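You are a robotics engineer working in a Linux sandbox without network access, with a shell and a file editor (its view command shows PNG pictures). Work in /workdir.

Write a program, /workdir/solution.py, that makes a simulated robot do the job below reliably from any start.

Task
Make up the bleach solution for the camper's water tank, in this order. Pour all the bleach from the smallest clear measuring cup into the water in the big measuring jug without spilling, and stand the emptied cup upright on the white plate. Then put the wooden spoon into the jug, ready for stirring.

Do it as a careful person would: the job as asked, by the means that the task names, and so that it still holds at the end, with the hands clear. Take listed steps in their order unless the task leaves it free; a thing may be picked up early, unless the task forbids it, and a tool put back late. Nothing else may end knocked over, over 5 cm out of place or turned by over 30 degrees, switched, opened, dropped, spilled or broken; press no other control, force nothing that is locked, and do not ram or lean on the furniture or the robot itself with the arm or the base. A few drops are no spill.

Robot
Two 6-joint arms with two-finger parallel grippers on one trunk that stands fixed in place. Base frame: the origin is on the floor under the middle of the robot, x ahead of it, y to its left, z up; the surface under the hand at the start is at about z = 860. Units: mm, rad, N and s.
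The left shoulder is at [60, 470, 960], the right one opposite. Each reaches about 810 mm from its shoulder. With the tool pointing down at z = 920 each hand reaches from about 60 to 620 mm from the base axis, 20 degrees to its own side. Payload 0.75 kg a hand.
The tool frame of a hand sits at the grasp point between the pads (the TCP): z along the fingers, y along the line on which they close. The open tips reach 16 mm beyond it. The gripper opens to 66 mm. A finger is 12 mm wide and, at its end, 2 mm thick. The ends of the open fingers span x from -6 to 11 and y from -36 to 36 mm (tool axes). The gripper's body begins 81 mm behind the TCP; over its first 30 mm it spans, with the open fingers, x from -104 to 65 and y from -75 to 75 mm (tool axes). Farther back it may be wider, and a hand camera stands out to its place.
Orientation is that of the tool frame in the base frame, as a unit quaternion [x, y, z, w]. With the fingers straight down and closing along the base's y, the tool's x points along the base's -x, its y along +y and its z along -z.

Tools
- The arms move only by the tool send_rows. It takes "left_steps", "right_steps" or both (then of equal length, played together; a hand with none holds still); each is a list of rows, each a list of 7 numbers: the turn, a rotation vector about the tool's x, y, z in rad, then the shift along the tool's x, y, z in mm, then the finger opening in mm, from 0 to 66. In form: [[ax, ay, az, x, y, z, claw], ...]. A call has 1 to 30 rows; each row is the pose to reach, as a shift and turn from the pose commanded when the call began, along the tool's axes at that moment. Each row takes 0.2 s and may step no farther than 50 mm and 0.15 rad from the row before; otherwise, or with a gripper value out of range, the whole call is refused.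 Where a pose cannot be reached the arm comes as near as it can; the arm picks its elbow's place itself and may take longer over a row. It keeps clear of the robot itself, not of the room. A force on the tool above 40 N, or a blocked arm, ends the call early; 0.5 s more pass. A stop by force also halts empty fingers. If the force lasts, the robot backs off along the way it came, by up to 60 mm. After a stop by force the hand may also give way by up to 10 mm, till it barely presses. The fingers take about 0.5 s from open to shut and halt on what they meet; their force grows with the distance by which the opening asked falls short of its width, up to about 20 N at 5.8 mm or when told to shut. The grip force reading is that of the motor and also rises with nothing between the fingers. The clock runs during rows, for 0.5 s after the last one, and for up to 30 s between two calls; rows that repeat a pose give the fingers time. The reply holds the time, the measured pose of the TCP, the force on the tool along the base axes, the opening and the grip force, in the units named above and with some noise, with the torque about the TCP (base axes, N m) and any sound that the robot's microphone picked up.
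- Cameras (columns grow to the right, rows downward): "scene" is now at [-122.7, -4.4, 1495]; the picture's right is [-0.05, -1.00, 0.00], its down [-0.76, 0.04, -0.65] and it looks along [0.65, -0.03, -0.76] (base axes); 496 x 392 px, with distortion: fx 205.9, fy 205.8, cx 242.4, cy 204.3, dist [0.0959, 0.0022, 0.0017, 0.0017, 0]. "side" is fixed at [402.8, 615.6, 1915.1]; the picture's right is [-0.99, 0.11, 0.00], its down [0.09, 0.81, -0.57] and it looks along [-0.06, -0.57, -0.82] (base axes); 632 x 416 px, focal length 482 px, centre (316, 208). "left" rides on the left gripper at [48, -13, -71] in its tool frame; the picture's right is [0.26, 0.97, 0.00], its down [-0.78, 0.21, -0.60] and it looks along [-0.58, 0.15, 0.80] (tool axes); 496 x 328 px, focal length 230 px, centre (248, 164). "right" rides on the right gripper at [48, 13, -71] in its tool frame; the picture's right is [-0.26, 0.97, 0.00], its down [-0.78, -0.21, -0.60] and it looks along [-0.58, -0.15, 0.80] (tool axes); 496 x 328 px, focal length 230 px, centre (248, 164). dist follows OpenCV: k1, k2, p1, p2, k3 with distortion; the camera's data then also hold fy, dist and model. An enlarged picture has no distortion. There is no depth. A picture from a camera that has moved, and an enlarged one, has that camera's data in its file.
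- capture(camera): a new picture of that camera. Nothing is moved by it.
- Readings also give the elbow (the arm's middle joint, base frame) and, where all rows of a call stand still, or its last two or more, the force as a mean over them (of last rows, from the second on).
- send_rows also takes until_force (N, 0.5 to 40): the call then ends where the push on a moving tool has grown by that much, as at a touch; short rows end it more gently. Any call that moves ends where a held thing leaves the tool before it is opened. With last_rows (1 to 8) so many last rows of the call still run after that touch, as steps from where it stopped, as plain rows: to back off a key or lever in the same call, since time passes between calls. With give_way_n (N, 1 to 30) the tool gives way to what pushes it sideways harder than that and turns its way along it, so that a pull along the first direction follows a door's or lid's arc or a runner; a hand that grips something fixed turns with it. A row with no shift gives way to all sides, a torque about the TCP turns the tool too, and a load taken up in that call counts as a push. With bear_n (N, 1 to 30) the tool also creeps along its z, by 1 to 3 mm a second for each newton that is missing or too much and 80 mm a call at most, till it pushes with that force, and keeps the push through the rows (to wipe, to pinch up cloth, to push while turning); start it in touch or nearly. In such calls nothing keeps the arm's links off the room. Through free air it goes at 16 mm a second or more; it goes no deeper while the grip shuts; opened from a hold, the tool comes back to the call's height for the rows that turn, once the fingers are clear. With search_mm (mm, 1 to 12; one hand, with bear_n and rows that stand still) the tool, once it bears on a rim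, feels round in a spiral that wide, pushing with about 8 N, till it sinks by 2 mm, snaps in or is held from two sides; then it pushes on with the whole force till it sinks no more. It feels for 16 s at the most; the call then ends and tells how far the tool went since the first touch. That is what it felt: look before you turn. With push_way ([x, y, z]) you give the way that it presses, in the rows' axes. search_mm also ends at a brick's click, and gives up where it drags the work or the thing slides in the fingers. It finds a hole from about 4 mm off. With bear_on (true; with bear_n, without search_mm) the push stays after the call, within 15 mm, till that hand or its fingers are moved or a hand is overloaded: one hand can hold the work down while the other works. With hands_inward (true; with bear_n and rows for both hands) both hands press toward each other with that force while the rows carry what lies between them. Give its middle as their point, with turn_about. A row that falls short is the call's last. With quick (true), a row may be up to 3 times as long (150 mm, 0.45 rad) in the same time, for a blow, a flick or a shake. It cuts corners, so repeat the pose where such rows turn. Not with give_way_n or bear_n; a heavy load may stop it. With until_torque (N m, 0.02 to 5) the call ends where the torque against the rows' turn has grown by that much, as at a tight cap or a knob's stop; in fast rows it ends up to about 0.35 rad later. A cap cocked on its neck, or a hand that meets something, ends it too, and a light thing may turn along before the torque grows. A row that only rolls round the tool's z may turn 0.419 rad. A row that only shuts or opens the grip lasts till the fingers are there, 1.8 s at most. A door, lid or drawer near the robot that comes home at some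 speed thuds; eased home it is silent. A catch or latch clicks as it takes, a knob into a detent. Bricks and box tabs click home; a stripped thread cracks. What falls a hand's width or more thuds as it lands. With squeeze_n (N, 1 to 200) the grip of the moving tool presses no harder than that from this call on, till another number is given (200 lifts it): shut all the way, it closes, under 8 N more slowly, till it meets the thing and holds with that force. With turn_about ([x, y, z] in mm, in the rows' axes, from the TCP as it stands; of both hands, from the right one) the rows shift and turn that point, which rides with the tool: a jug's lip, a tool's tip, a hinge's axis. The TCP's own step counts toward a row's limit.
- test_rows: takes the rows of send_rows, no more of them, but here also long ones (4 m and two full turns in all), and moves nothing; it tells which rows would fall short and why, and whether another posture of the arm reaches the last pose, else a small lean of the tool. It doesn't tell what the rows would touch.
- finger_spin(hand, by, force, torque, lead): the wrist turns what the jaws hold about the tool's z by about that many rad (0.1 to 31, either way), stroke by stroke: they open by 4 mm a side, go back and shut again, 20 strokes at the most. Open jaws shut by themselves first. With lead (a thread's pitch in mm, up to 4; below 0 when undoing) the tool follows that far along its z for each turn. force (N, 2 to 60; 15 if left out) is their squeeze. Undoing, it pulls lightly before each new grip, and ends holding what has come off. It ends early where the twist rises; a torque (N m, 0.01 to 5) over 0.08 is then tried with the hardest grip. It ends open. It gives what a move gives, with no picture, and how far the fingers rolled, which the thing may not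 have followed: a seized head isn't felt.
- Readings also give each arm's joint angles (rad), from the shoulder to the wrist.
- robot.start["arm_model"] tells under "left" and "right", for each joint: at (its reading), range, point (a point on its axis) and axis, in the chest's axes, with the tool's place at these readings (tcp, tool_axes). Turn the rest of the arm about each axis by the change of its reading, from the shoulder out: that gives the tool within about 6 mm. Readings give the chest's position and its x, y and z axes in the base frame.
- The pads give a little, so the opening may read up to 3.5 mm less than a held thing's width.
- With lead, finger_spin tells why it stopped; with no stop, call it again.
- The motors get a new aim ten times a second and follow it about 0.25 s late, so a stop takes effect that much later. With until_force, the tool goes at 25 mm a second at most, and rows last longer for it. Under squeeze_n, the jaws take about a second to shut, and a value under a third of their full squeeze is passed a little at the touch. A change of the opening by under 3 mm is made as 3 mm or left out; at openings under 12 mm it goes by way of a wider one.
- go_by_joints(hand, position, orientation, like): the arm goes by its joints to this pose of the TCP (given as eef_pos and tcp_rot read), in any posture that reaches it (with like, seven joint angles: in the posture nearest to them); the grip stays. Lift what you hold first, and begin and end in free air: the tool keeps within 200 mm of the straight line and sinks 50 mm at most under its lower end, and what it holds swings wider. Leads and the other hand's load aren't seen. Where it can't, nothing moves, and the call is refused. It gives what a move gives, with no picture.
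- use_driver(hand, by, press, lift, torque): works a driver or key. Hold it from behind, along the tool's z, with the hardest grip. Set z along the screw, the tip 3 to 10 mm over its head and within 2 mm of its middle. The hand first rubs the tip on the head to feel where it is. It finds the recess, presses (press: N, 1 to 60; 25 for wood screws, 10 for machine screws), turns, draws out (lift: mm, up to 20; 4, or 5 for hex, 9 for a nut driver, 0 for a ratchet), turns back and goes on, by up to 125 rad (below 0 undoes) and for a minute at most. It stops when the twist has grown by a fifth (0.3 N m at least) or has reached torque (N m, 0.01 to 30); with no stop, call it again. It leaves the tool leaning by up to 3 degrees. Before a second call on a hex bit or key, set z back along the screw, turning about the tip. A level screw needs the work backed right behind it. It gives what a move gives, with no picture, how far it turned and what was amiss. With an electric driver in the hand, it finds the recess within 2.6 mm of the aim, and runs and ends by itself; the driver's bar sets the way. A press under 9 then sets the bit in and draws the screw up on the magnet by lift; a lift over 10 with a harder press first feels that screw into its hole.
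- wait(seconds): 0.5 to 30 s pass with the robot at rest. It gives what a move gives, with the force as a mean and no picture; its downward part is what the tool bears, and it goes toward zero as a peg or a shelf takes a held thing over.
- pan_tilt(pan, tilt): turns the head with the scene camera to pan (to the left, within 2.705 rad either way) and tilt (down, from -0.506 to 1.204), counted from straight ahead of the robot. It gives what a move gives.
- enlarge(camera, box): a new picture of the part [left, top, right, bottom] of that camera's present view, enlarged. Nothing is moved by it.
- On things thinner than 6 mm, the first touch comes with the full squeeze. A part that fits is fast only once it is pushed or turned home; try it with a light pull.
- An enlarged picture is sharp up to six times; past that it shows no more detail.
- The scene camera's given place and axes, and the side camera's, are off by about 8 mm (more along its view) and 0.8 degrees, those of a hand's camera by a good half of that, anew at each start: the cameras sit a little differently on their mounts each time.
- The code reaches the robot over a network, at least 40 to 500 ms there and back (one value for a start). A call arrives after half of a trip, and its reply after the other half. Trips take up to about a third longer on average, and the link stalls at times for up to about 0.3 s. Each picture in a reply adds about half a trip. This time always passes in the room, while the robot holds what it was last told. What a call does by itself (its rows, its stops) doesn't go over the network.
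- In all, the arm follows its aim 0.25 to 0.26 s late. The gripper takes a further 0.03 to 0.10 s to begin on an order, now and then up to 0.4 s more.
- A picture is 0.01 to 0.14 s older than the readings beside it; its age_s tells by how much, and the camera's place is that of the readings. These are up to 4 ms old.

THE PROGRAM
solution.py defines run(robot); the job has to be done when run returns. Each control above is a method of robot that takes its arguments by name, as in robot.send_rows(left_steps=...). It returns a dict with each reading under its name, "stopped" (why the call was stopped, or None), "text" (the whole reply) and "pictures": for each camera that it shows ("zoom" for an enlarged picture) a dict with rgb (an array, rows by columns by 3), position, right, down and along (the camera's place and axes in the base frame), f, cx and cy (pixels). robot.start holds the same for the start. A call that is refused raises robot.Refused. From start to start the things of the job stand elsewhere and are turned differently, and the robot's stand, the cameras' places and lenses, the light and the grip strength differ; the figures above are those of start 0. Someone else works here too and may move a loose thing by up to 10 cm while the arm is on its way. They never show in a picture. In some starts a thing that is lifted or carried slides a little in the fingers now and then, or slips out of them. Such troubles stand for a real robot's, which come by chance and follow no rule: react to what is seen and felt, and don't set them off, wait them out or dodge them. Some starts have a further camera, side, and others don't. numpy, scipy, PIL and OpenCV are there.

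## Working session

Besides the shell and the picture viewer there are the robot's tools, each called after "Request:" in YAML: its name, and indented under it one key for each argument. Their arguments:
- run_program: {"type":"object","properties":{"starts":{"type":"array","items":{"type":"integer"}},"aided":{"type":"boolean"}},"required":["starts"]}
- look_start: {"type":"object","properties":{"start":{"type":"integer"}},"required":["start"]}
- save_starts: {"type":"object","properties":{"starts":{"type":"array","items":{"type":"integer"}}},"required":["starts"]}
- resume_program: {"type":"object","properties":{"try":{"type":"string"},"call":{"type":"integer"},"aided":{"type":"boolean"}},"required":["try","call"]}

Start 0 reads:
time_s: 0.0
left_eef_pos: [300.6, 469.6, 1158.3]
left_tcp_rot: [0.0, 1.0, 0.0, -0.003]
left_wrist_force: [-0.7, 0.6, -0.6]
left_torque: [0.0, -0.04, 0.0]
left_finger_gap: 65.9
left_grip_force: 0.0
left_joint angles: [0.002, -0.337, 0.0, 1.585, 0.0, 1.901, 0.002]
left_elbow: [16.9, 470.1, 1263.0]
right_eef_pos: [281.6, -215.0, 1213.2]
right_tcp_rot: [0.0, 1.0, -0.003, -0.001]
right_wrist_force: [0.4, 0.0, -0.6]
right_torque: [0.01, -0.04, -0.03]
right_finger_gap: 65.9
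right_grip_force: 0.0
right_joint angles: [0.857, 0.086, 0.0, 0.925, -0.002, 2.138, 0.855]
right_elbow: [116.1, -406.0, 1253.9]
chest position: [0.1, -0.0, 959.8]
chest axes: [[1.0, -0.0002, 0.0], [0.0002, 1.0, 0.0], [0.0, 0.0, 1.0]]
head pan, tilt: [-0.052, 0.862]
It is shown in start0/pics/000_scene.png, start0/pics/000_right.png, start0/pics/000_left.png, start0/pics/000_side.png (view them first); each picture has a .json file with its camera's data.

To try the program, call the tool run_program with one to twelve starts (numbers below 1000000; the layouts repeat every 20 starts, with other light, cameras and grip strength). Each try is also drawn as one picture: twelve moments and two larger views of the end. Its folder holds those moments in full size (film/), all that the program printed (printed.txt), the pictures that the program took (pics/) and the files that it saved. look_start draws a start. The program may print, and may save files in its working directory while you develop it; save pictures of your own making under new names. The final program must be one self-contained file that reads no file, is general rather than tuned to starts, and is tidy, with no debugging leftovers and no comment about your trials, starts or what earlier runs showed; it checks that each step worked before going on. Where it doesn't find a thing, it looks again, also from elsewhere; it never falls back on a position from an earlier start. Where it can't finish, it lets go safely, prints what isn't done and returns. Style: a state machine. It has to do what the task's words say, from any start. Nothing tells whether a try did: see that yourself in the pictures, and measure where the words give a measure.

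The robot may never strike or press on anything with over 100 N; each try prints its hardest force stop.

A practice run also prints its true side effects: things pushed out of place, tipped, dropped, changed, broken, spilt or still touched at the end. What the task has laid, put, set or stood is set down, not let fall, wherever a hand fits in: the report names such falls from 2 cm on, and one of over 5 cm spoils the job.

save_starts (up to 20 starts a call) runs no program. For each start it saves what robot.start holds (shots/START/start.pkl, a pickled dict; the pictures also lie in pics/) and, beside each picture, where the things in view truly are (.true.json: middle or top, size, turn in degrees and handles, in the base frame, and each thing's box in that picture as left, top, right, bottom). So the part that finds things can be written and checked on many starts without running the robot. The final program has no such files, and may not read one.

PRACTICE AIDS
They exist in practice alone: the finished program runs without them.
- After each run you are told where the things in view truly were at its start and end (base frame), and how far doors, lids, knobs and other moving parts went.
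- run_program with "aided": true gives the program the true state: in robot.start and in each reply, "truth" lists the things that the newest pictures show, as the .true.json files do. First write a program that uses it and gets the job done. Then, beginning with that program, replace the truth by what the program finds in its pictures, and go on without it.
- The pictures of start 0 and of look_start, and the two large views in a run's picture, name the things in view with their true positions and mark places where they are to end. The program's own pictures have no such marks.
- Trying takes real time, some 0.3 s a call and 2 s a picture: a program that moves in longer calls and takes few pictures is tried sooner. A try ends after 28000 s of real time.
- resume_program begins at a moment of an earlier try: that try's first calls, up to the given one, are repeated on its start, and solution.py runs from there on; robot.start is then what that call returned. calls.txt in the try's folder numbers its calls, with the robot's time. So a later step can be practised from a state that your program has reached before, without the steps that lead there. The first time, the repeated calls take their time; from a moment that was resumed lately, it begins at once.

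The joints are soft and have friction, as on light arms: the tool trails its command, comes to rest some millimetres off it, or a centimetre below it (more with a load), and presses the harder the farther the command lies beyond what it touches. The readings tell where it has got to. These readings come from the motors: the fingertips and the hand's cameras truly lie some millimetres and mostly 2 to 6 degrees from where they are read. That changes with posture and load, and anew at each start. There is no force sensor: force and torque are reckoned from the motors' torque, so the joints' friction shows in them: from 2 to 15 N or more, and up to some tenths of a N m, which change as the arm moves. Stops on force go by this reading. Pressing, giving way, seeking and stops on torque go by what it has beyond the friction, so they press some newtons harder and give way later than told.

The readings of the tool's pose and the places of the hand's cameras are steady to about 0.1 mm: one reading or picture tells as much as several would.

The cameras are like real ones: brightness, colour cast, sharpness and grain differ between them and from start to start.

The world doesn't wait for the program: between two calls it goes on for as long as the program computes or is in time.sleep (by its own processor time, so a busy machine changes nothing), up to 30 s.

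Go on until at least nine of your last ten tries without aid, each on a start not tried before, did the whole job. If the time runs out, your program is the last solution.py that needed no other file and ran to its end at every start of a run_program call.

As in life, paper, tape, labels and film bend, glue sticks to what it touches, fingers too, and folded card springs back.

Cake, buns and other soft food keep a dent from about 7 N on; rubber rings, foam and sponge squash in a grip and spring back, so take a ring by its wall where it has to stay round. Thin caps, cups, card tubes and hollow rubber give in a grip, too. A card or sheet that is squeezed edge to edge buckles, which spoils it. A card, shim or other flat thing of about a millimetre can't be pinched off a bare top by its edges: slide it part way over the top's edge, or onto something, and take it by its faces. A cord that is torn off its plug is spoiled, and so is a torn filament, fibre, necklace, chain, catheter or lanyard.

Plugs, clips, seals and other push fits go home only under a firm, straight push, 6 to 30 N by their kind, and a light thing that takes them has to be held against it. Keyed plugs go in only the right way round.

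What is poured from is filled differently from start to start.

```bash
cd /workdir; ls -laR . | head -50; cat start0/pics/*.json; nproc; free -g; python3 -c "import cv2, scipy, numpy; print(cv2.__version__, scipy.__version__, numpy.__version__)"
```

```text
.:
total 16
drwxr-xr-x  4 agent agent 4096 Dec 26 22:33 .
drwxr-xr-x 22 root  root  4096 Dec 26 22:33 ..
drwxr-xr-x  2 agent agent 4096 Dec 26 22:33 pics
drwxr-xr-x  3 agent agent 4096 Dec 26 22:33 start0

./pics:
total 8
drwxr-xr-x 2 agent agent 4096 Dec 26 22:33 .
drwxr-xr-x 4 agent agent 4096 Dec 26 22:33 ..

./start0:
total 12
drwxr-xr-x 3 agent agent 4096 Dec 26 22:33 .
drwxr-xr-x 4 agent agent 4096 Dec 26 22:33 ..
drwxr-xr-x 2 agent agent 4096 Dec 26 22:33 pics

./start0/pics:
total 1232
drwxr-xr-x 2 agent agent   4096 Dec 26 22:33 .
drwxr-xr-x 3 agent agent   4096 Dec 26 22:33 ..
-rw-r--r-- 1 agent agent    194 Jan  1  1970 000_left.json
-rw-r--r-- 1 agent agent 254291 Jan  1  1970 000_left.png
-rw-r--r-- 1 agent agent    198 Jan  1  1970 000_right.json
-rw-r--r-- 1 agent agent 270860 Jan  1  1970 000_right.png
-rw-r--r-- 1 agent agent    274 Jan  1  1970 000_scene.json
-rw-r--r-- 1 agent agent 296873 Jan  1  1970 000_scene.png
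-rw-r--r-- 1 agent agent    196 Jan  1  1970 000_side.json
-rw-r--r-- 1 agent agent 404947 Jan  1  1970 000_side.png
{"position": [252.7, 456.2, 1230.2], "right": [-0.257, 0.9664, 0.0024], "down": [0.7786, 0.2056, 0.593], "along": [0.5726, 0.1542, -0.8052], "f": 229.5, "cx": 248.0, "cy": 164.0, "age_s": 0.021}{"position": [233.3, -201.1, 1285.4], "right": [0.2561, 0.9666, -0.0064], "down": [0.7769, -0.202, 0.5963], "along": [0.5751, -0.1577, -0.8028], "f": 229.5, "cx": 248.0, "cy": 164.0, "age_s": 0.023}{"position": [-122.7, -4.4, 1495.0], "right": [-0.0526, -0.9986, 0.0], "down": [-0.7577, 0.0399, -0.6514], "along": [0.6505, -0.0343, -0.7587], "f": 205.9, "cx": 242.4, "cy": 204.3, "fy": 205.8, "dist": [0.0959, 0.0022, 0.0017, 0.0017, 0], "model": "radial", "age_s": 0.034}{"position": [402.8, 615.6, 1915.1], "right": [-0.9943, 0.1071, 0.0], "down": [0.0877, 0.8141, -0.5741], "along": [-0.0615, -0.5708, -0.8188], "f": 482.3, "cx": 316.0, "cy": 208.0, "age_s": 0.061}2
               total        used        free      shared  buff/cache   available
Mem:               3           0           3           0           0           3
Swap:              0           0           0
4.12.0 1.16.1 2.3.5
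```

View /workdir/start0/pics/000_scene.png

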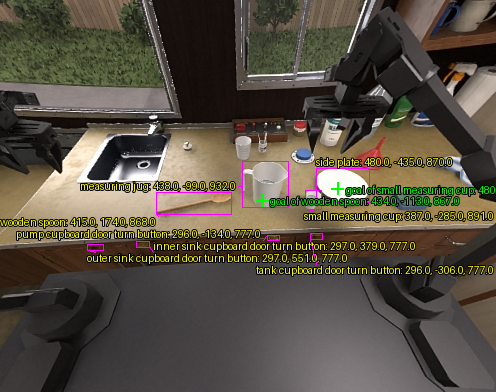

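View /workdir/start0/pics/000_right.png

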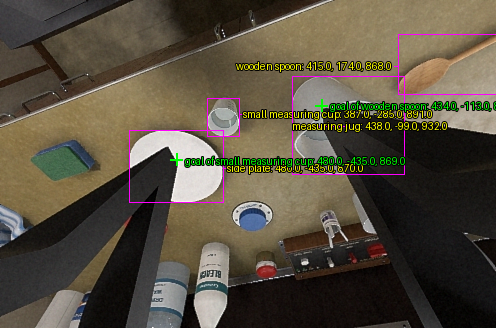

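View /workdir/start0/pics/000_left.png

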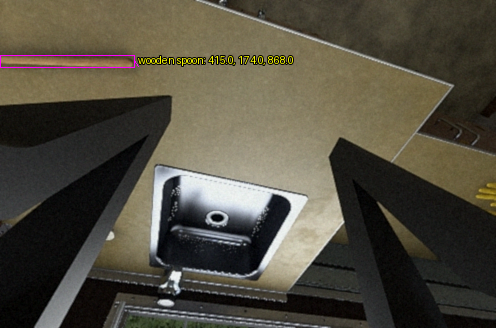

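View /workdir/start0/pics/000_side.png

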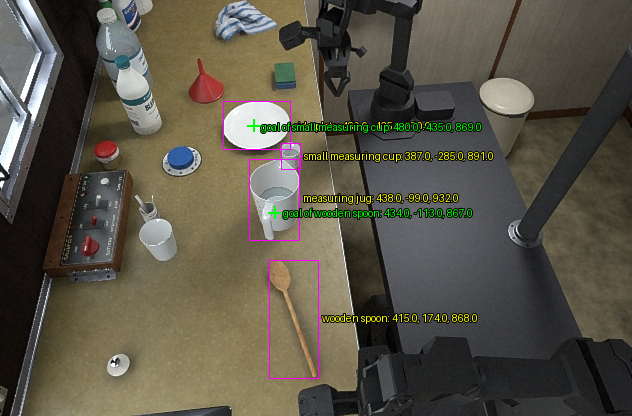

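Request:
save_starts:
  starts: [0,1,2,3,4,5,6,7,8,9,10,11,12,13,14,15,16,17,18,19]

```text
shots/0: start.pkl, pics/000_scene.true.json, pics/000_right.true.json, pics/000_left.true.json, pics/000_side.true.json
shots/1: start.pkl, pics/000_scene.true.json, pics/000_right.true.json, pics/000_left.true.json, pics/000_side.true.json
shots/2: start.pkl, pics/000_scene.true.json, pics/000_right.true.json, pics/000_left.true.json, pics/000_side.true.json
shots/3: start.pkl, pics/000_scene.true.json, pics/000_right.true.json, pics/000_left.true.json, pics/000_side.true.json
shots/4: start.pkl, pics/000_scene.true.json, pics/000_right.true.json, pics/000_left.true.json, pics/000_side.true.json
shots/5: start.pkl, pics/000_scene.true.json, pics/000_right.true.json, pics/000_left.true.json, pics/000_side.true.json
shots/6: start.pkl, pics/000_scene.true.json, pics/000_right.true.json, pics/000_left.true.json, pics/000_side.true.json
shots/7: start.pkl, pics/000_scene.true.json, pics/000_right.true.json, pics/000_left.true.json, pics/000_side.true.json
shots/8: start.pkl, pics/000_scene.true.json, pics/000_right.true.json, pics/000_left.true.json, pics/000_side.true.json
shots/9: start.pkl, pics/000_scene.true.json, pics/000_right.true.json, pics/000_left.true.json, pics/000_side.true.json
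shots/10: start.pkl, pics/000_scene.true.json, pics/000_right.true.json, pics/000_left.true.json, pics/000_side.true.json
shots/11: start.pkl, pics/000_scene.true.json, pics/000_right.true.json, pics/000_left.true.json, pics/000_side.true.json
shots/12: start.pkl, pics/000_scene.true.json, pics/000_right.true.json, pics/000_left.true.json, pics/000_side.true.json
shots/13: start.pkl, pics/000_scene.true.json, pics/000_right.true.json, pics/000_left.true.json, pics/000_side.true.json
shots/14: start.pkl, pics/000_scene.true.json, pics/000_right.true.json, pics/000_left.true.json, pics/000_side.true.json
shots/15: start.pkl, pics/000_scene.true.json, pics/000_right.true.json, pics/000_left.true.json, pics/000_side.true.json
shots/16: start.pkl, pics/000_scene.true.json, pics/000_right.true.json, pics/000_left.true.json, pics/000_side.true.json
shots/17: start.pkl, pics/000_scene.true.json, pics/000_right.true.json, pics/000_left.true.json, pics/000_side.true.json
shots/18: start.pkl, pics/000_scene.true.json, pics/000_right.true.json, pics/000_left.true.json, pics/000_side.true.json
shots/19: start.pkl, pics/000_scene.true.json, pics/000_right.true.json, pics/000_left.true.json, pics/000_side.true.json
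```

```bash
cd /workdir; ls shots/0 shots/0/pics; cat shots/0/pics/000_scene.true.json; echo; cat shots/0/pics/000_side.true.json; python3 -c "
import pickle
s=pickle.load(open('shots/0/start.pkl','rb'))
for k,v in s.items():
    if k=='pictures':
        for c,p in v.items(): print(c,{a:(b if a!='rgb' else b.shape) for a,b in p.items()})
    else: print(k,repr(v))
"
```

```text
shots/0:
pics
start.pkl

shots/0/pics:
000_left.json
000_left.png
000_left.true.json
000_right.json
000_right.png
000_right.true.json
000_scene.json
000_scene.png
000_scene.true.json
000_side.json
000_side.png
000_side.true.json
{"time_s": 0.0, "things": [{"name": "small measuring cup", "centre": [387.0, -285.0, 891.0], "size": [54.0, 53.0, 62.0], "yaw": -151.0, "tilt": 0, "foot_top_z": [860.0, 922.0], "box": [305, 190, 321, 209]}, {"name": "measuring jug", "centre": [438.0, -99.0, 932.0], "size": [173.0, 120.0, 145.0], "yaw": 75.0, "tilt": 0, "foot_top_z": [860.0, 1005.0], "handles": [[459.0, -21.0, 940.0]], "box": [242, 161, 288, 207]}, {"name": "side plate", "centre": [480.0, -435.0, 870.0], "size": [200.0, 197.0, 20.0], "yaw": -90.0, "tilt": 0, "foot_top_z": [860.0, 880.0], "box": [316, 168, 369, 202]}, {"name": "wooden spoon", "centre": [415.0, 174.0, 868.0], "size": [299.0, 48.0, 16.0], "yaw": -76.0, "tilt": 0, "foot_top_z": [860.0, 876.0], "handles": [[401.0, 232.0, 866.0]], "box": [156, 192, 231, 214]}, {"name": "outer sink cupboard door turn button", "centre": [297.0, 551.0, 777.0], "handles": [[289.0, 547.0, 777.0]], "moves": "turns", "axis": [-1.0, 0.0, 0.0], "pivot": [303.0, 541.0, 777.0], "now": 0.0, "shut_open": [0.0, 90.0], "box": [87, 244, 103, 250]}, {"name": "inner sink cupboard door turn button", "centre": [297.0, 379.0, 777.0], "handles": [[289.0, 375.0, 777.0]], "moves": "turns",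 "axis": [-1.0, 0.0, 0.0], "pivot": [303.0, 369.0, 777.0], "now": 0.0, "shut_open": [0.0, 90.0], "box": [136, 241, 149, 247]}, {"name": "pump cupboard door turn button", "centre": [296.0, -134.0, 777.0], "handles": [[289.0, -138.0, 777.0]], "moves": "turns", "axis": [-1.0, 0.0, 0.0], "pivot": [303.0, -144.0, 777.0], "now": 0.0, "shut_open": [0.0, 90.0], "box": [267, 235, 279, 240]}, {"name": "tank cupboard door turn button", "centre": [296.0, -306.0, 777.0], "handles": [[289.0, -310.0, 777.0]], "moves": "turns", "axis": [-1.0, 0.0, 0.0], "pivot": [303.0, -316.0, 777.0], "now": 0.0, "shut_open": [0.0, 90.0], "box": [310, 233, 322, 239]}]}
{"time_s": 0.0, "things": [{"name": "small measuring cup", "centre": [387.0, -285.0, 891.0], "size": [54.0, 53.0, 62.0], "yaw": -151.0, "tilt": 0, "foot_top_z": [860.0, 922.0], "box": [281, 143, 300, 169]}, {"name": "measuring jug", "centre": [438.0, -99.0, 932.0], "size": [173.0, 120.0, 145.0], "yaw": 75.0, "tilt": 0, "foot_top_z": [860.0, 1005.0], "handles": [[459.0, -21.0, 940.0]], "box": [249, 159, 299, 240]}, {"name": "side plate", "centre": [480.0, -435.0, 870.0], "size": [200.0, 197.0, 20.0], "yaw": -90.0, "tilt": 0, "foot_top_z": [860.0, 880.0], "box": [223, 101, 290, 149]}, {"name": "wooden spoon", "centre": [415.0, 174.0, 868.0], "size": [299.0, 48.0, 16.0], "yaw": -76.0, "tilt": 0, "foot_top_z": [860.0, 876.0], "handles": [[401.0, 232.0, 866.0]], "box": [269, 260, 318, 378]}, {"name": "outer sink cupboard door turn button", "centre": [297.0, 551.0, 777.0], "handles": [[289.0, 547.0, 777.0]], "moves": "turns", "axis": [-1.0, 0.0, 0.0], "pivot": [303.0, 541.0, 777.0], "now": 0.0, "shut_open": [0.0, 90.0]}, {"name": "inner sink cupboard door turn button", "centre": [297.0, 379.0, 777.0], "handles": [[289.0, 375.0, 777.0]], "moves":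 "turns", "axis": [-1.0, 0.0, 0.0], "pivot": [303.0, 369.0, 777.0], "now": 0.0, "shut_open": [0.0, 90.0]}, {"name": "pump cupboard door turn button", "centre": [296.0, -134.0, 777.0], "handles": [[289.0, -138.0, 777.0]], "moves": "turns", "axis": [-1.0, 0.0, 0.0], "pivot": [303.0, -144.0, 777.0], "now": 0.0, "shut_open": [0.0, 90.0]}, {"name": "tank cupboard door turn button", "centre": [296.0, -306.0, 777.0], "handles": [[289.0, -310.0, 777.0]], "moves": "turns", "axis": [-1.0, 0.0, 0.0], "pivot": [303.0, -316.0, 777.0], "now": 0.0, "shut_open": [0.0, 90.0]}]}stopped None
text 'time_s: 0.0\nleft_eef_pos: [300.6, 469.6, 1158.3]\nleft_tcp_rot: [0.0, 1.0, 0.0, -0.003]\nleft_wrist_force: [-0.7, 0.6, -0.6]\nleft_torque: [0.0, -0.04, 0.0]\nleft_finger_gap: 65.9\nleft_grip_force: 0.0\nleft_joint angles: [0.002, -0.337, 0.0, 1.585, 0.0, 1.901, 0.002]\nleft_elbow: [16.9, 470.1, 1263.0]\nright_eef_pos: [281.6, -215.0, 1213.2]\nright_tcp_rot: [0.0, 1.0, -0.003, -0.001]\nright_wrist_force: [0.4, 0.0, -0.6]\nright_torque: [0.01, -0.04, -0.03]\nright_finger_gap: 65.9\nright_grip_force: 0.0\nright_joint angles: [0.857, 0.086, 0.0, 0.925, -0.002, 2.138, 0.855]\nright_elbow: [116.1, -406.0, 1253.9]\nchest position: [0.1, -0.0, 959.8]\nchest axes: [[1.0, -0.0002, 0.0], [0.0002, 1.0, 0.0], [0.0, 0.0, 1.0]]\nhead pan, tilt: [-0.052, 0.862]'
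time_s 0.0
left_eef_pos [300.6, 469.6, 1158.3]
left_tcp_rot [0.0, 1.0, 0.0, -0.003]
left_wrist_force [-0.7, 0.6, -0.6]
left_torque [0.0, -0.04, 0.0]
left_finger_gap 65.9
left_grip_force 0.0
left_joint angles [0.002, -0.337, 0.0, 1.585, 0.0, 1.901, 0.002]
left_elbow [16.9, 470.1, 1263.0]
right_eef_pos [281.6, -215.0, 1213.2]
right_tcp_rot [0.0, 1.0, -0.003, -0.001]
right_wrist_force [0.4, 0.0, -0.6]
right_torque [0.01, -0.04, -0.03]
right_finger_gap 65.9
right_grip_force 0.0
right_joint angles [0.857, 0.086, 0.0, 0.925, -0.002, 2.138, 0.855]
right_elbow [116.1, -406.0, 1253.9]
chest position [0.1, -0.0, 959.8]
chest axes [[1.0, -0.0002, 0.0], [0.0002, 1.0, 0.0], [0.0, 0.0, 1.0]]
head pan, tilt [-0.052, 0.862]
scene {'position': array([-122.7,   -4.4, 1495. ]), 'right': array([-0.0526, -0.9986,  0.    ]), 'down': array([-0.7577,  0.0399, -0.6514]), 'along': array([ 0.6505, -0.0343, -0.7587]), 'f': 205.9, 'cx': 242.4, 'cy': 204.3, 'fy': 205.8, 'dist': array([0.0959, 0.0022, 0.0017, 0.0017, 0.    ]), 'model': 'radial', 'age_s': 0.034, 'rgb': (392, 496, 3)}
right {'position': array([ 233.3, -201.1, 1285.4]), 'right': array([ 0.2561,  0.9666, -0.0064]), 'down': array([ 0.7769, -0.202 ,  0.5963]), 'along': array([ 0.5751, -0.1577, -0.8028]), 'f': 229.5, 'cx': 248.0, 'cy': 164.0, 'age_s': 0.023, 'rgb': (328, 496, 3)}
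left {'position': array([ 252.7,  456.2, 1230.2]), 'right': array([-0.257 ,  0.9664,  0.0024]), 'down': array([0.7786, 0.2056, 0.593 ]), 'along': array([ 0.5726,  0.1542, -0.8052]), 'f': 229.5, 'cx': 248.0, 'cy': 164.0, 'age_s': 0.021, 'rgb': (328, 496, 3)}
side {'position': array([ 402.8,  615.6, 1915.1]), 'right': array([-0.9943,  0.1071,  0.    ]), 'down': array([ 0.0877,  0.8141, -0.5741]), 'along': array([-0.0615, -0.5708, -0.8188]), 'f': 482.3, 'cx': 316.0, 'cy': 208.0, 'age_s': 0.061, 'rgb': (416, 632, 3)}
arm_model {'left': {'at': [0.00192, -0.3365, 0.0, 1.58406, -0.00052, 1.90014, 0.00175], 'range': [[-3.05433, 3.05433], [-1.81514, 1.22173], [0.0, 0.0], [0.03491, 3.10669], [-3.05433, 3.05433], [-1.8326, 2.19911], [-3.05433, 3.05433]], 'point': [[60.0, 470.0, -48.1], [60.0, 470.0, 0.0], [60.0, 470.0, 0.0], [17.2, 470.1, 302.8], [206.8, 469.7, 366.4], [301.6, 469.5, 398.1], [301.0, 469.6, 293.4]], 'axis': [[0.0, 0.0, -1.0], [0.002, 1.0, 0.0], [0.0, 0.0, 0.0], [0.002, 1.0, 0.0], [-0.9482, 0.0019, -0.3176], [0.0018, 1.0, 0.0004], [0.0061, -0.0004, 1.0]], 'slides': [False, False, False, False, False, False, False], 'tcp': [300.5, 469.6, 198.4], 'tool_axes': [[-1.0, -0.0008, 0.0053], [-0.0008, 1.0, 0.0005], [-0.0053, 0.0004, -1.0]]}, 'right': {'at': [0.85643, 0.08604, 0.0, 0.92555, -0.00244, 2.13716, 0.85469], 'range': [[-3.05433, 3.05433], [-1.81514, 1.22173], [0.0, 0.0], [0.03491, 3.10669], [-3.05433, 3.05433], [-1.8326, 2.19911], [-3.05433, 3.05433]], 'point': [[60.0, -470.0, -48.0], [60.0, -470.0, 0.0], [60.0, -470.0, 0.0], [115.8, -405.7, 293.8], [226.8, -277.6, 399.9], [282.3, -213.6, 452.9], [282.0, -214.3, 348.2]], 'axis': [[0.0, 0.0, 1.0], [-0.7556, 0.6551, 0.0], [0.0, 0.0, 0.0], [-0.7556, 0.6551, 0.0], [0.5553, 0.6405, 0.5305], [-0.7547, 0.6561, -0.0021], [-0.0032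, -0.0068, -1.0]], 'slides': [False, False, False, False, False, False, False], 'tcp': [281.8, -214.9, 253.2], 'tool_axes': [[-1.0, 0.0003, 0.0024], [0.0002, 1.0, -0.0068], [-0.0024, -0.0068, -1.0]]}}
```

```bash
cd /workdir; cat > show.py <<'E'
import pickle, json, numpy as np, cv2
for i in range(20):
    s=pickle.load(open(f'shots/{i}/start.pkl','rb'))
    th={}
    for c in s['pictures']:
        for t in json.load(open(f'shots/{i}/pics/000_{c}.true.json'))['things']:
            th[t['name']]=t
    print(i, list(s['pictures']), s['left_eef_pos'], s['right_eef_pos'], s['head pan, tilt'], s['chest position'], s['pictures']['scene']['position'], s['pictures']['scene']['f'])
    for n,t in th.items():
        if 'button' in n and 'pump' not in n: continue
        print('    ',n,t['centre'],t.get('size'),t.get('yaw'),t.get('foot_top_z'),t.get('handles'))
for cam in ['scene','side','right','left']:
  for k in range(0,20,10):
    ims=[]
    for i in range(k,k+10):
        s=pickle.load(open(f'shots/{i}/start.pkl','rb'))
        im=s['pictures'][cam]['rgb'][:,:,::-1].copy()
        cv2.putText(im,str(i),(5,20),0,0.7,(0,255,255),2)
        ims.append(im)
    while len(ims)%4: ims.append(ims[0]*0)
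    cv2.imwrite(f'pics/m_{cam}_{k}.png',np.vstack([np.hstack(ims[j:j+4]) for j in range(0,len(ims),4)]))
E
python3 show.py
```

```text
0 ['scene', 'right', 'left', 'side'] [300.6, 469.6, 1158.3] [281.6, -215.0, 1213.2] [-0.052, 0.862] [0.1, -0.0, 959.8] [-122.7   -4.4 1495. ] 205.9
     small measuring cup [387.0, -285.0, 891.0] [54.0, 53.0, 62.0] -151.0 [860.0, 922.0] None
     measuring jug [438.0, -99.0, 932.0] [173.0, 120.0, 145.0] 75.0 [860.0, 1005.0] [[459.0, -21.0, 940.0]]
     side plate [480.0, -435.0, 870.0] [200.0, 197.0, 20.0] -90.0 [860.0, 880.0] None
     wooden spoon [415.0, 174.0, 868.0] [299.0, 48.0, 16.0] -76.0 [860.0, 876.0] [[401.0, 232.0, 866.0]]
     pump cupboard door turn button [296.0, -134.0, 777.0] None None None [[289.0, -138.0, 777.0]]
1 ['scene', 'right', 'left', 'side'] [300.3, 469.6, 1157.9] [300.6, -469.7, 1157.9] [-0.042, 0.649] [-0.0, -0.1, 959.9] [-112.    -4.  1514.1] 200.0
     small measuring cup [506.0, -199.0, 891.0] [54.0, 53.0, 62.0] 95.0 [860.0, 922.0] None
     measuring jug [576.0, 34.0, 932.0] [173.0, 120.0, 145.0] 173.0 [860.0, 1005.0] [[496.0, 44.0, 940.0]]
     side plate [579.0, -362.0, 870.0] [200.0, 197.0, 20.0] 165.0 [860.0, 880.0] None
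     wooden spoon [500.0, 317.0, 868.0] [299.0, 48.0, 16.0] -49.0 [860.0, 876.0] [[462.0, 362.0, 866.0]]
     sponge [430.0, -600.0, 876.0] None None None None
2 ['scene', 'right', 'left', 'side'] [300.3, 470.5, 1158.0] [300.3, -469.9, 1158.3] [-0.251, 0.759] [-0.1, 0.1, 960.1] [-119.8  -22.4 1503.9] 180.0
     small measuring cup [543.0, -135.0, 891.0] [54.0, 53.0, 62.0] -172.0 [860.0, 922.0] None
     measuring jug [572.0, 10.0, 932.0] [173.0, 120.0, 145.0] 108.0 [860.0, 1005.0] [[547.0, 86.0, 940.0]]
     side plate [416.0, -290.0, 870.0] [200.0, 197.0, 20.0] -98.0 [860.0, 880.0] None
     wooden spoon [500.0, 244.0, 868.0] [299.0, 48.0, 16.0] -5.0 [860.0, 876.0] [[441.0, 250.0, 866.0]]
     sponge [430.0, -600.0, 876.0] None None None None
3 ['scene', 'right', 'left', 'side'] [300.9, 470.7, 1157.7] [300.5, -469.9, 1158.7] [-0.042, 0.836] [-0.0, 0.1, 959.9] [-121.2   -3.6 1497.2] 185.4
     small measuring cup [447.0, -65.0, 891.0] [54.0, 53.0, 62.0] 60.0 [860.0, 922.0] None
     measuring jug [460.0, 93.0, 932.0] [173.0, 120.0, 145.0] -70.0 [860.0, 1005.0] [[487.0, 18.0, 940.0]]
     side plate [341.0, -347.0, 870.0] [200.0, 197.0, 20.0] 36.0 [860.0, 880.0] None
     wooden spoon [370.0, 293.0, 868.0] [299.0, 48.0, 16.0] 173.0 [860.0, 876.0] [[429.0, 286.0, 866.0]]
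     sponge [330.0, -600.0, 876.0] None None None None
     funnel [590.0, -580.0, 922.0] [135.0, 115.0, 125.0] -70.0 [860.0, 985.0] None
4 ['scene', 'right', 'left', 'side'] [300.2, 470.3, 1158.3] [300.6, -469.4, 1157.8] [-0.162, 0.836] [0.0, -0.0, 960.0] [-122.2  -13.8 1497.3] 216.5
     small measuring cup [620.0, -90.0, 891.0] [54.0, 53.0, 62.0] -117.0 [860.0, 922.0] None
     measuring jug [493.0, 116.0, 932.0] [173.0, 120.0, 145.0] 102.0 [860.0, 1005.0] [[475.0, 195.0, 940.0]]
     side plate [608.0, -350.0, 870.0] [200.0, 197.0, 20.0] 93.0 [860.0, 880.0] None
     wooden spoon [577.0, 300.0, 868.0] [299.0, 48.0, 16.0] -19.0 [860.0, 876.0] [[521.0, 320.0, 866.0]]
     sponge [480.0, -600.0, 876.0] None None None None
5 ['scene', 'right', 'left', 'side'] [300.1, 470.2, 1158.2] [300.6, -469.7, 1158.1] [-0.051, 0.7] [-0.0, 0.0, 960.1] [-114.2   -4.7 1509.4] 249.3
     small measuring cup [617.0, -84.0, 891.0] [54.0, 53.0, 62.0] 139.0 [860.0, 922.0] None
     measuring jug [472.0, 2.0, 932.0] [173.0, 120.0, 145.0] -87.0 [860.0, 1005.0] [[477.0, -78.0, 940.0]]
     side plate [543.0, -343.0, 870.0] [200.0, 197.0, 20.0] 47.0 [860.0, 880.0] None
     wooden spoon [635.0, 242.0, 868.0] [299.0, 48.0, 16.0] 157.0 [860.0, 876.0] [[690.0, 218.0, 866.0]]
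     sponge [480.0, -600.0, 876.0] None None None None
6 ['scene', 'right', 'left', 'side'] [300.6, 470.4, 1157.6] [298.5, -191.0, 1211.6] [-0.028, 0.75] [0.2, 0.1, 960.0] [-116.5   -2.5 1504.7] 179.7
     small measuring cup [380.0, -86.0, 891.0] [54.0, 53.0, 62.0] 93.0 [860.0, 922.0] None
     measuring jug [434.0, 27.0, 932.0] [173.0, 120.0, 145.0] 6.0 [860.0, 1005.0] [[514.0, 35.0, 940.0]]
     side plate [458.0, -368.0, 870.0] [200.0, 197.0, 20.0] -116.0 [860.0, 880.0] None
     wooden spoon [346.0, 227.0, 868.0] [299.0, 48.0, 16.0] 159.0 [860.0, 876.0] [[401.0, 205.0, 866.0]]
     pump cupboard door turn button [247.0, -184.0, 777.0] None None None [[239.0, -188.0, 777.0]]
7 ['scene', 'right', 'left', 'side'] [301.1, 188.4, 1211.0] [300.4, -470.1, 1158.3] [-0.049, 0.859] [-0.0, 0.2, 960.0] [-122.5   -4.2 1495.3] 192.1
     small measuring cup [451.0, -83.0, 891.0] [54.0, 53.0, 62.0] -94.0 [860.0, 922.0] None
     measuring jug [482.0, 123.0, 932.0] [173.0, 120.0, 145.0] 114.0 [860.0, 1005.0] [[449.0, 197.0, 940.0]]
     side plate [428.0, -267.0, 870.0] [200.0, 197.0, 20.0] 55.0 [860.0, 880.0] None
     wooden spoon [489.0, 332.0, 868.0] [299.0, 48.0, 16.0] 22.0 [860.0, 876.0] [[434.0, 310.0, 866.0]]
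     sponge [430.0, -600.0, 876.0] None None None None
8 ['scene', 'right', 'left', 'side'] [300.3, 470.2, 1158.2] [300.5, -470.4, 1158.3] [0.058, 0.661] [0.1, 0.1, 959.9] [-112.5    5.4 1513. ] 210.2
     small measuring cup [552.0, -15.0, 891.0] [54.0, 53.0, 62.0] 2.0 [860.0, 922.0] None
     measuring jug [405.0, 75.0, 932.0] [173.0, 120.0, 145.0] -115.0 [860.0, 1005.0] [[371.0, 2.0, 940.0]]
     side plate [488.0, -352.0, 870.0] [200.0, 197.0, 20.0] -164.0 [860.0, 880.0] None
     wooden spoon [530.0, 373.0, 868.0] [299.0, 48.0, 16.0] 56.0 [860.0, 876.0] [[496.0, 324.0, 866.0]]
     sponge [430.0, -600.0, 876.0] None None None None
9 ['scene', 'right', 'left', 'side'] [300.0, 470.3, 1158.0] [300.7, -470.1, 1158.4] [-0.232, 0.675] [-0.3, 0.1, 960.1] [-115.5  -21.6 1511.7] 241.5
     small measuring cup [571.0, -12.0, 891.0] [54.0, 53.0, 62.0] 83.0 [860.0, 922.0] None
     measuring jug [565.0, 100.0, 932.0] [173.0, 120.0, 145.0] 0.0 [860.0, 1005.0] [[645.0, 100.0, 940.0]]
     side plate [566.0, -334.0, 870.0] [200.0, 197.0, 20.0] 103.0 [860.0, 880.0] None
     wooden spoon [524.0, 224.0, 868.0] [299.0, 48.0, 16.0] -175.0 [860.0, 876.0] [[583.0, 229.0, 866.0]]
     sponge [430.0, -600.0, 876.0] None None None None
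10 ['scene', 'right', 'left', 'side'] [299.6, 190.3, 1211.8] [300.3, -470.9, 1158.3] [0.094, 0.606] [0.0, 0.1, 960.1] [-110.5    9.1 1518.4] 248.9
     small measuring cup [559.0, -24.0, 891.0] [54.0, 53.0, 62.0] 4.0 [860.0, 922.0] None
     measuring jug [565.0, 100.0, 932.0] [173.0, 120.0, 145.0] 0.0 [860.0, 1005.0] [[645.0, 100.0, 940.0]]
     side plate [530.0, -259.0, 870.0] [200.0, 197.0, 20.0] -4.0 [860.0, 880.0] None
     wooden spoon [450.0, 325.0, 868.0] [299.0, 48.0, 16.0] 82.0 [860.0, 876.0] [[441.0, 266.0, 866.0]]
     sponge [430.0, -600.0, 876.0] None None None None
11 ['scene', 'right', 'left', 'side'] [300.3, 470.0, 1157.7] [300.7, -470.6, 1158.5] [-0.129, 0.895] [-0.1, -0.0, 959.9] [-125.4  -10.6 1492.2] 226.8
     small measuring cup [520.0, -84.0, 891.0] [54.0, 53.0, 62.0] 123.0 [860.0, 922.0] None
     measuring jug [448.0, 63.0, 932.0] [173.0, 120.0, 145.0] 179.0 [860.0, 1005.0] [[368.0, 65.0, 940.0]]
     side plate [495.0, -400.0, 870.0] [200.0, 197.0, 20.0] -154.0 [860.0, 880.0] None
     wooden spoon [458.0, 278.0, 868.0] [299.0, 48.0, 16.0] 20.0 [860.0, 876.0] [[402.0, 258.0, 867.0]]
     sponge [430.0, -700.0, 876.0] None None None None
12 ['scene', 'right', 'left', 'side'] [300.6, 470.3, 1157.7] [285.6, -209.9, 1212.5] [-0.101, 0.904] [-0.1, -0.1, 960.0] [-125.6   -8.2 1491.5] 241.8
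     small measuring cup [446.0, -179.0, 891.0] [54.0, 53.0, 62.0] 137.0 [860.0, 922.0] None
     measuring jug [442.0, 19.0, 932.0] [173.0, 120.0, 145.0] -136.0 [860.0, 1005.0] [[385.0, -37.0, 940.0]]
     side plate [433.0, -391.0, 870.0] [200.0, 197.0, 20.0] 176.0 [860.0, 880.0] None
     wooden spoon [434.0, 204.0, 868.0] [299.0, 48.0, 16.0] 5.0 [860.0, 876.0] [[375.0, 199.0, 866.0]]
13 ['scene', 'right', 'left', 'side'] [300.4, 469.8, 1158.3] [280.4, -217.0, 1212.7] [-0.068, 0.75] [0.0, -0.1, 960.1] [-116.7   -6.1 1504.7] 215.0
     small measuring cup [524.0, -196.0, 891.0] [54.0, 53.0, 62.0] -99.0 [860.0, 922.0] None
     measuring jug [477.0, -71.0, 932.0] [173.0, 120.0, 145.0] -9.0 [860.0, 1005.0] [[557.0, -84.0, 940.0]]
     side plate [433.0, -408.0, 870.0] [200.0, 197.0, 20.0] 82.0 [860.0, 880.0] None
     wooden spoon [389.0, 178.0, 868.0] [299.0, 48.0, 16.0] 73.0 [860.0, 876.0] [[372.0, 121.0, 866.0]]
14 ['scene', 'right', 'left', 'side'] [300.5, 470.0, 1158.2] [300.6, -470.1, 1158.2] [0.042, 0.639] [0.0, -0.1, 960.0] [-111.5    4.  1515.2] 255.5
     small measuring cup [418.0, -25.0, 891.0] [54.0, 53.0, 62.0] 87.0 [860.0, 922.0] None
     measuring jug [544.0, 119.0, 932.0] [173.0, 120.0, 145.0] -17.0 [860.0, 1005.0] [[621.0, 96.0, 940.0]]
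     side plate [477.0, -299.0, 870.0] [200.0, 197.0, 20.0] -173.0 [860.0, 880.0] None
     wooden spoon [420.0, 371.0, 868.0] [299.0, 48.0, 16.0] -88.0 [860.0, 876.0] [[419.0, 430.0, 866.0]]
     sponge [480.0, -550.0, 876.0] None None None None
15 ['scene', 'right', 'left', 'side'] [300.1, 470.0, 1158.2] [297.2, -193.8, 1212.4] [-0.143, 0.705] [-0.0, 0.0, 960.1] [-115.3  -13.2 1508.9] 181.6
     small measuring cup [497.0, -206.0, 891.0] [54.0, 53.0, 62.0] -1.0 [860.0, 922.0] None
     measuring jug [538.0, -58.0, 932.0] [173.0, 120.0, 145.0] -53.0 [860.0, 1005.0] [[586.0, -122.0, 940.0]]
     side plate [499.0, -359.0, 870.0] [200.0, 197.0, 20.0] -97.0 [860.0, 880.0] None
     wooden spoon [477.0, 170.0, 868.0] [299.0, 48.0, 16.0] -167.0 [860.0, 876.0] [[535.0, 183.0, 866.0]]
16 ['scene', 'right', 'left', 'side'] [300.5, 469.7, 1157.9] [300.4, -469.5, 1158.3] [-0.096, 0.843] [-0.0, 0.1, 960.0] [-121.9   -8.2 1496.6] 200.1
     small measuring cup [484.0, -94.0, 891.0] [54.0, 53.0, 62.0] 59.0 [860.0, 922.0] None
     measuring jug [536.0, 53.0, 932.0] [173.0, 120.0, 145.0] -160.0 [860.0, 1005.0] [[461.0, 25.0, 940.0]]
     side plate [462.0, -374.0, 870.0] [200.0, 197.0, 20.0] 150.0 [860.0, 880.0] None
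     wooden spoon [453.0, 307.0, 868.0] [299.0, 48.0, 16.0] -81.0 [860.0, 876.0] [[444.0, 366.0, 866.0]]
     sponge [430.0, -700.0, 876.0] None None None None
17 ['scene', 'right', 'left', 'side'] [300.4, 469.5, 1158.3] [300.5, -470.1, 1158.0] [-0.126, 0.691] [0.1, -0.2, 960.1] [-114.4  -11.7 1510.2] 208.7
     small measuring cup [579.0, -156.0, 891.0] [54.0, 53.0, 62.0] 56.0 [860.0, 922.0] None
     measuring jug [552.0, -24.0, 932.0] [173.0, 120.0, 145.0] -170.0 [860.0, 1005.0] [[473.0, -38.0, 940.0]]
     side plate [503.0, -377.0, 870.0] [200.0, 197.0, 20.0] -137.0 [860.0, 880.0] None
     wooden spoon [532.0, 206.0, 868.0] [299.0, 48.0, 16.0] 118.0 [860.0, 876.0] [[560.0, 153.0, 866.0]]
     sponge [480.0, -600.0, 876.0] None None None None
18 ['scene', 'right', 'left', 'side'] [300.3, 470.3, 1157.8] [300.7, -470.3, 1158.6] [0.03, 0.641] [0.1, 0.1, 959.9] [-111.5    2.9 1515.1] 186.1
     small measuring cup [477.0, -124.0, 891.0] [54.0, 53.0, 62.0] 169.0 [860.0, 922.0] None
     measuring jug [453.0, 51.0, 932.0] [173.0, 120.0, 145.0] -74.0 [860.0, 1005.0] [[476.0, -26.0, 940.0]]
     side plate [426.0, -307.0, 870.0] [200.0, 197.0, 20.0] 173.0 [860.0, 880.0] None
     wooden spoon [522.0, 277.0, 868.0] [299.0, 48.0, 16.0] -14.0 [860.0, 876.0] [[464.0, 292.0, 866.0]]
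     sponge [430.0, -550.0, 876.0] None None None None
19 ['scene', 'right', 'left', 'side'] [300.1, 470.3, 1158.1] [300.4, -470.4, 1158.1] [-0.171, 0.794] [-0.0, -0.1, 960.1] [-120.1  -15.1 1500.8] 225.5
     small measuring cup [366.0, -33.0, 891.0] [54.0, 53.0, 62.0] -2.0 [860.0, 922.0] None
     measuring jug [517.0, -21.0, 932.0] [173.0, 120.0, 145.0] -9.0 [860.0, 1005.0] [[597.0, -33.0, 940.0]]
     side plate [397.0, -284.0, 870.0] [200.0, 197.0, 20.0] -80.0 [860.0, 880.0] None
     wooden spoon [409.0, 156.0, 868.0] [299.0, 48.0, 16.0] 180.0 [860.0, 876.0] [[468.0, 155.0, 866.0]]
     sponge [380.0, -550.0, 876.0] None None None None
     funnel [640.0, -530.0, 922.0] [135.0, 115.0, 125.0] -70.0 [860.0, 985.0] None
```

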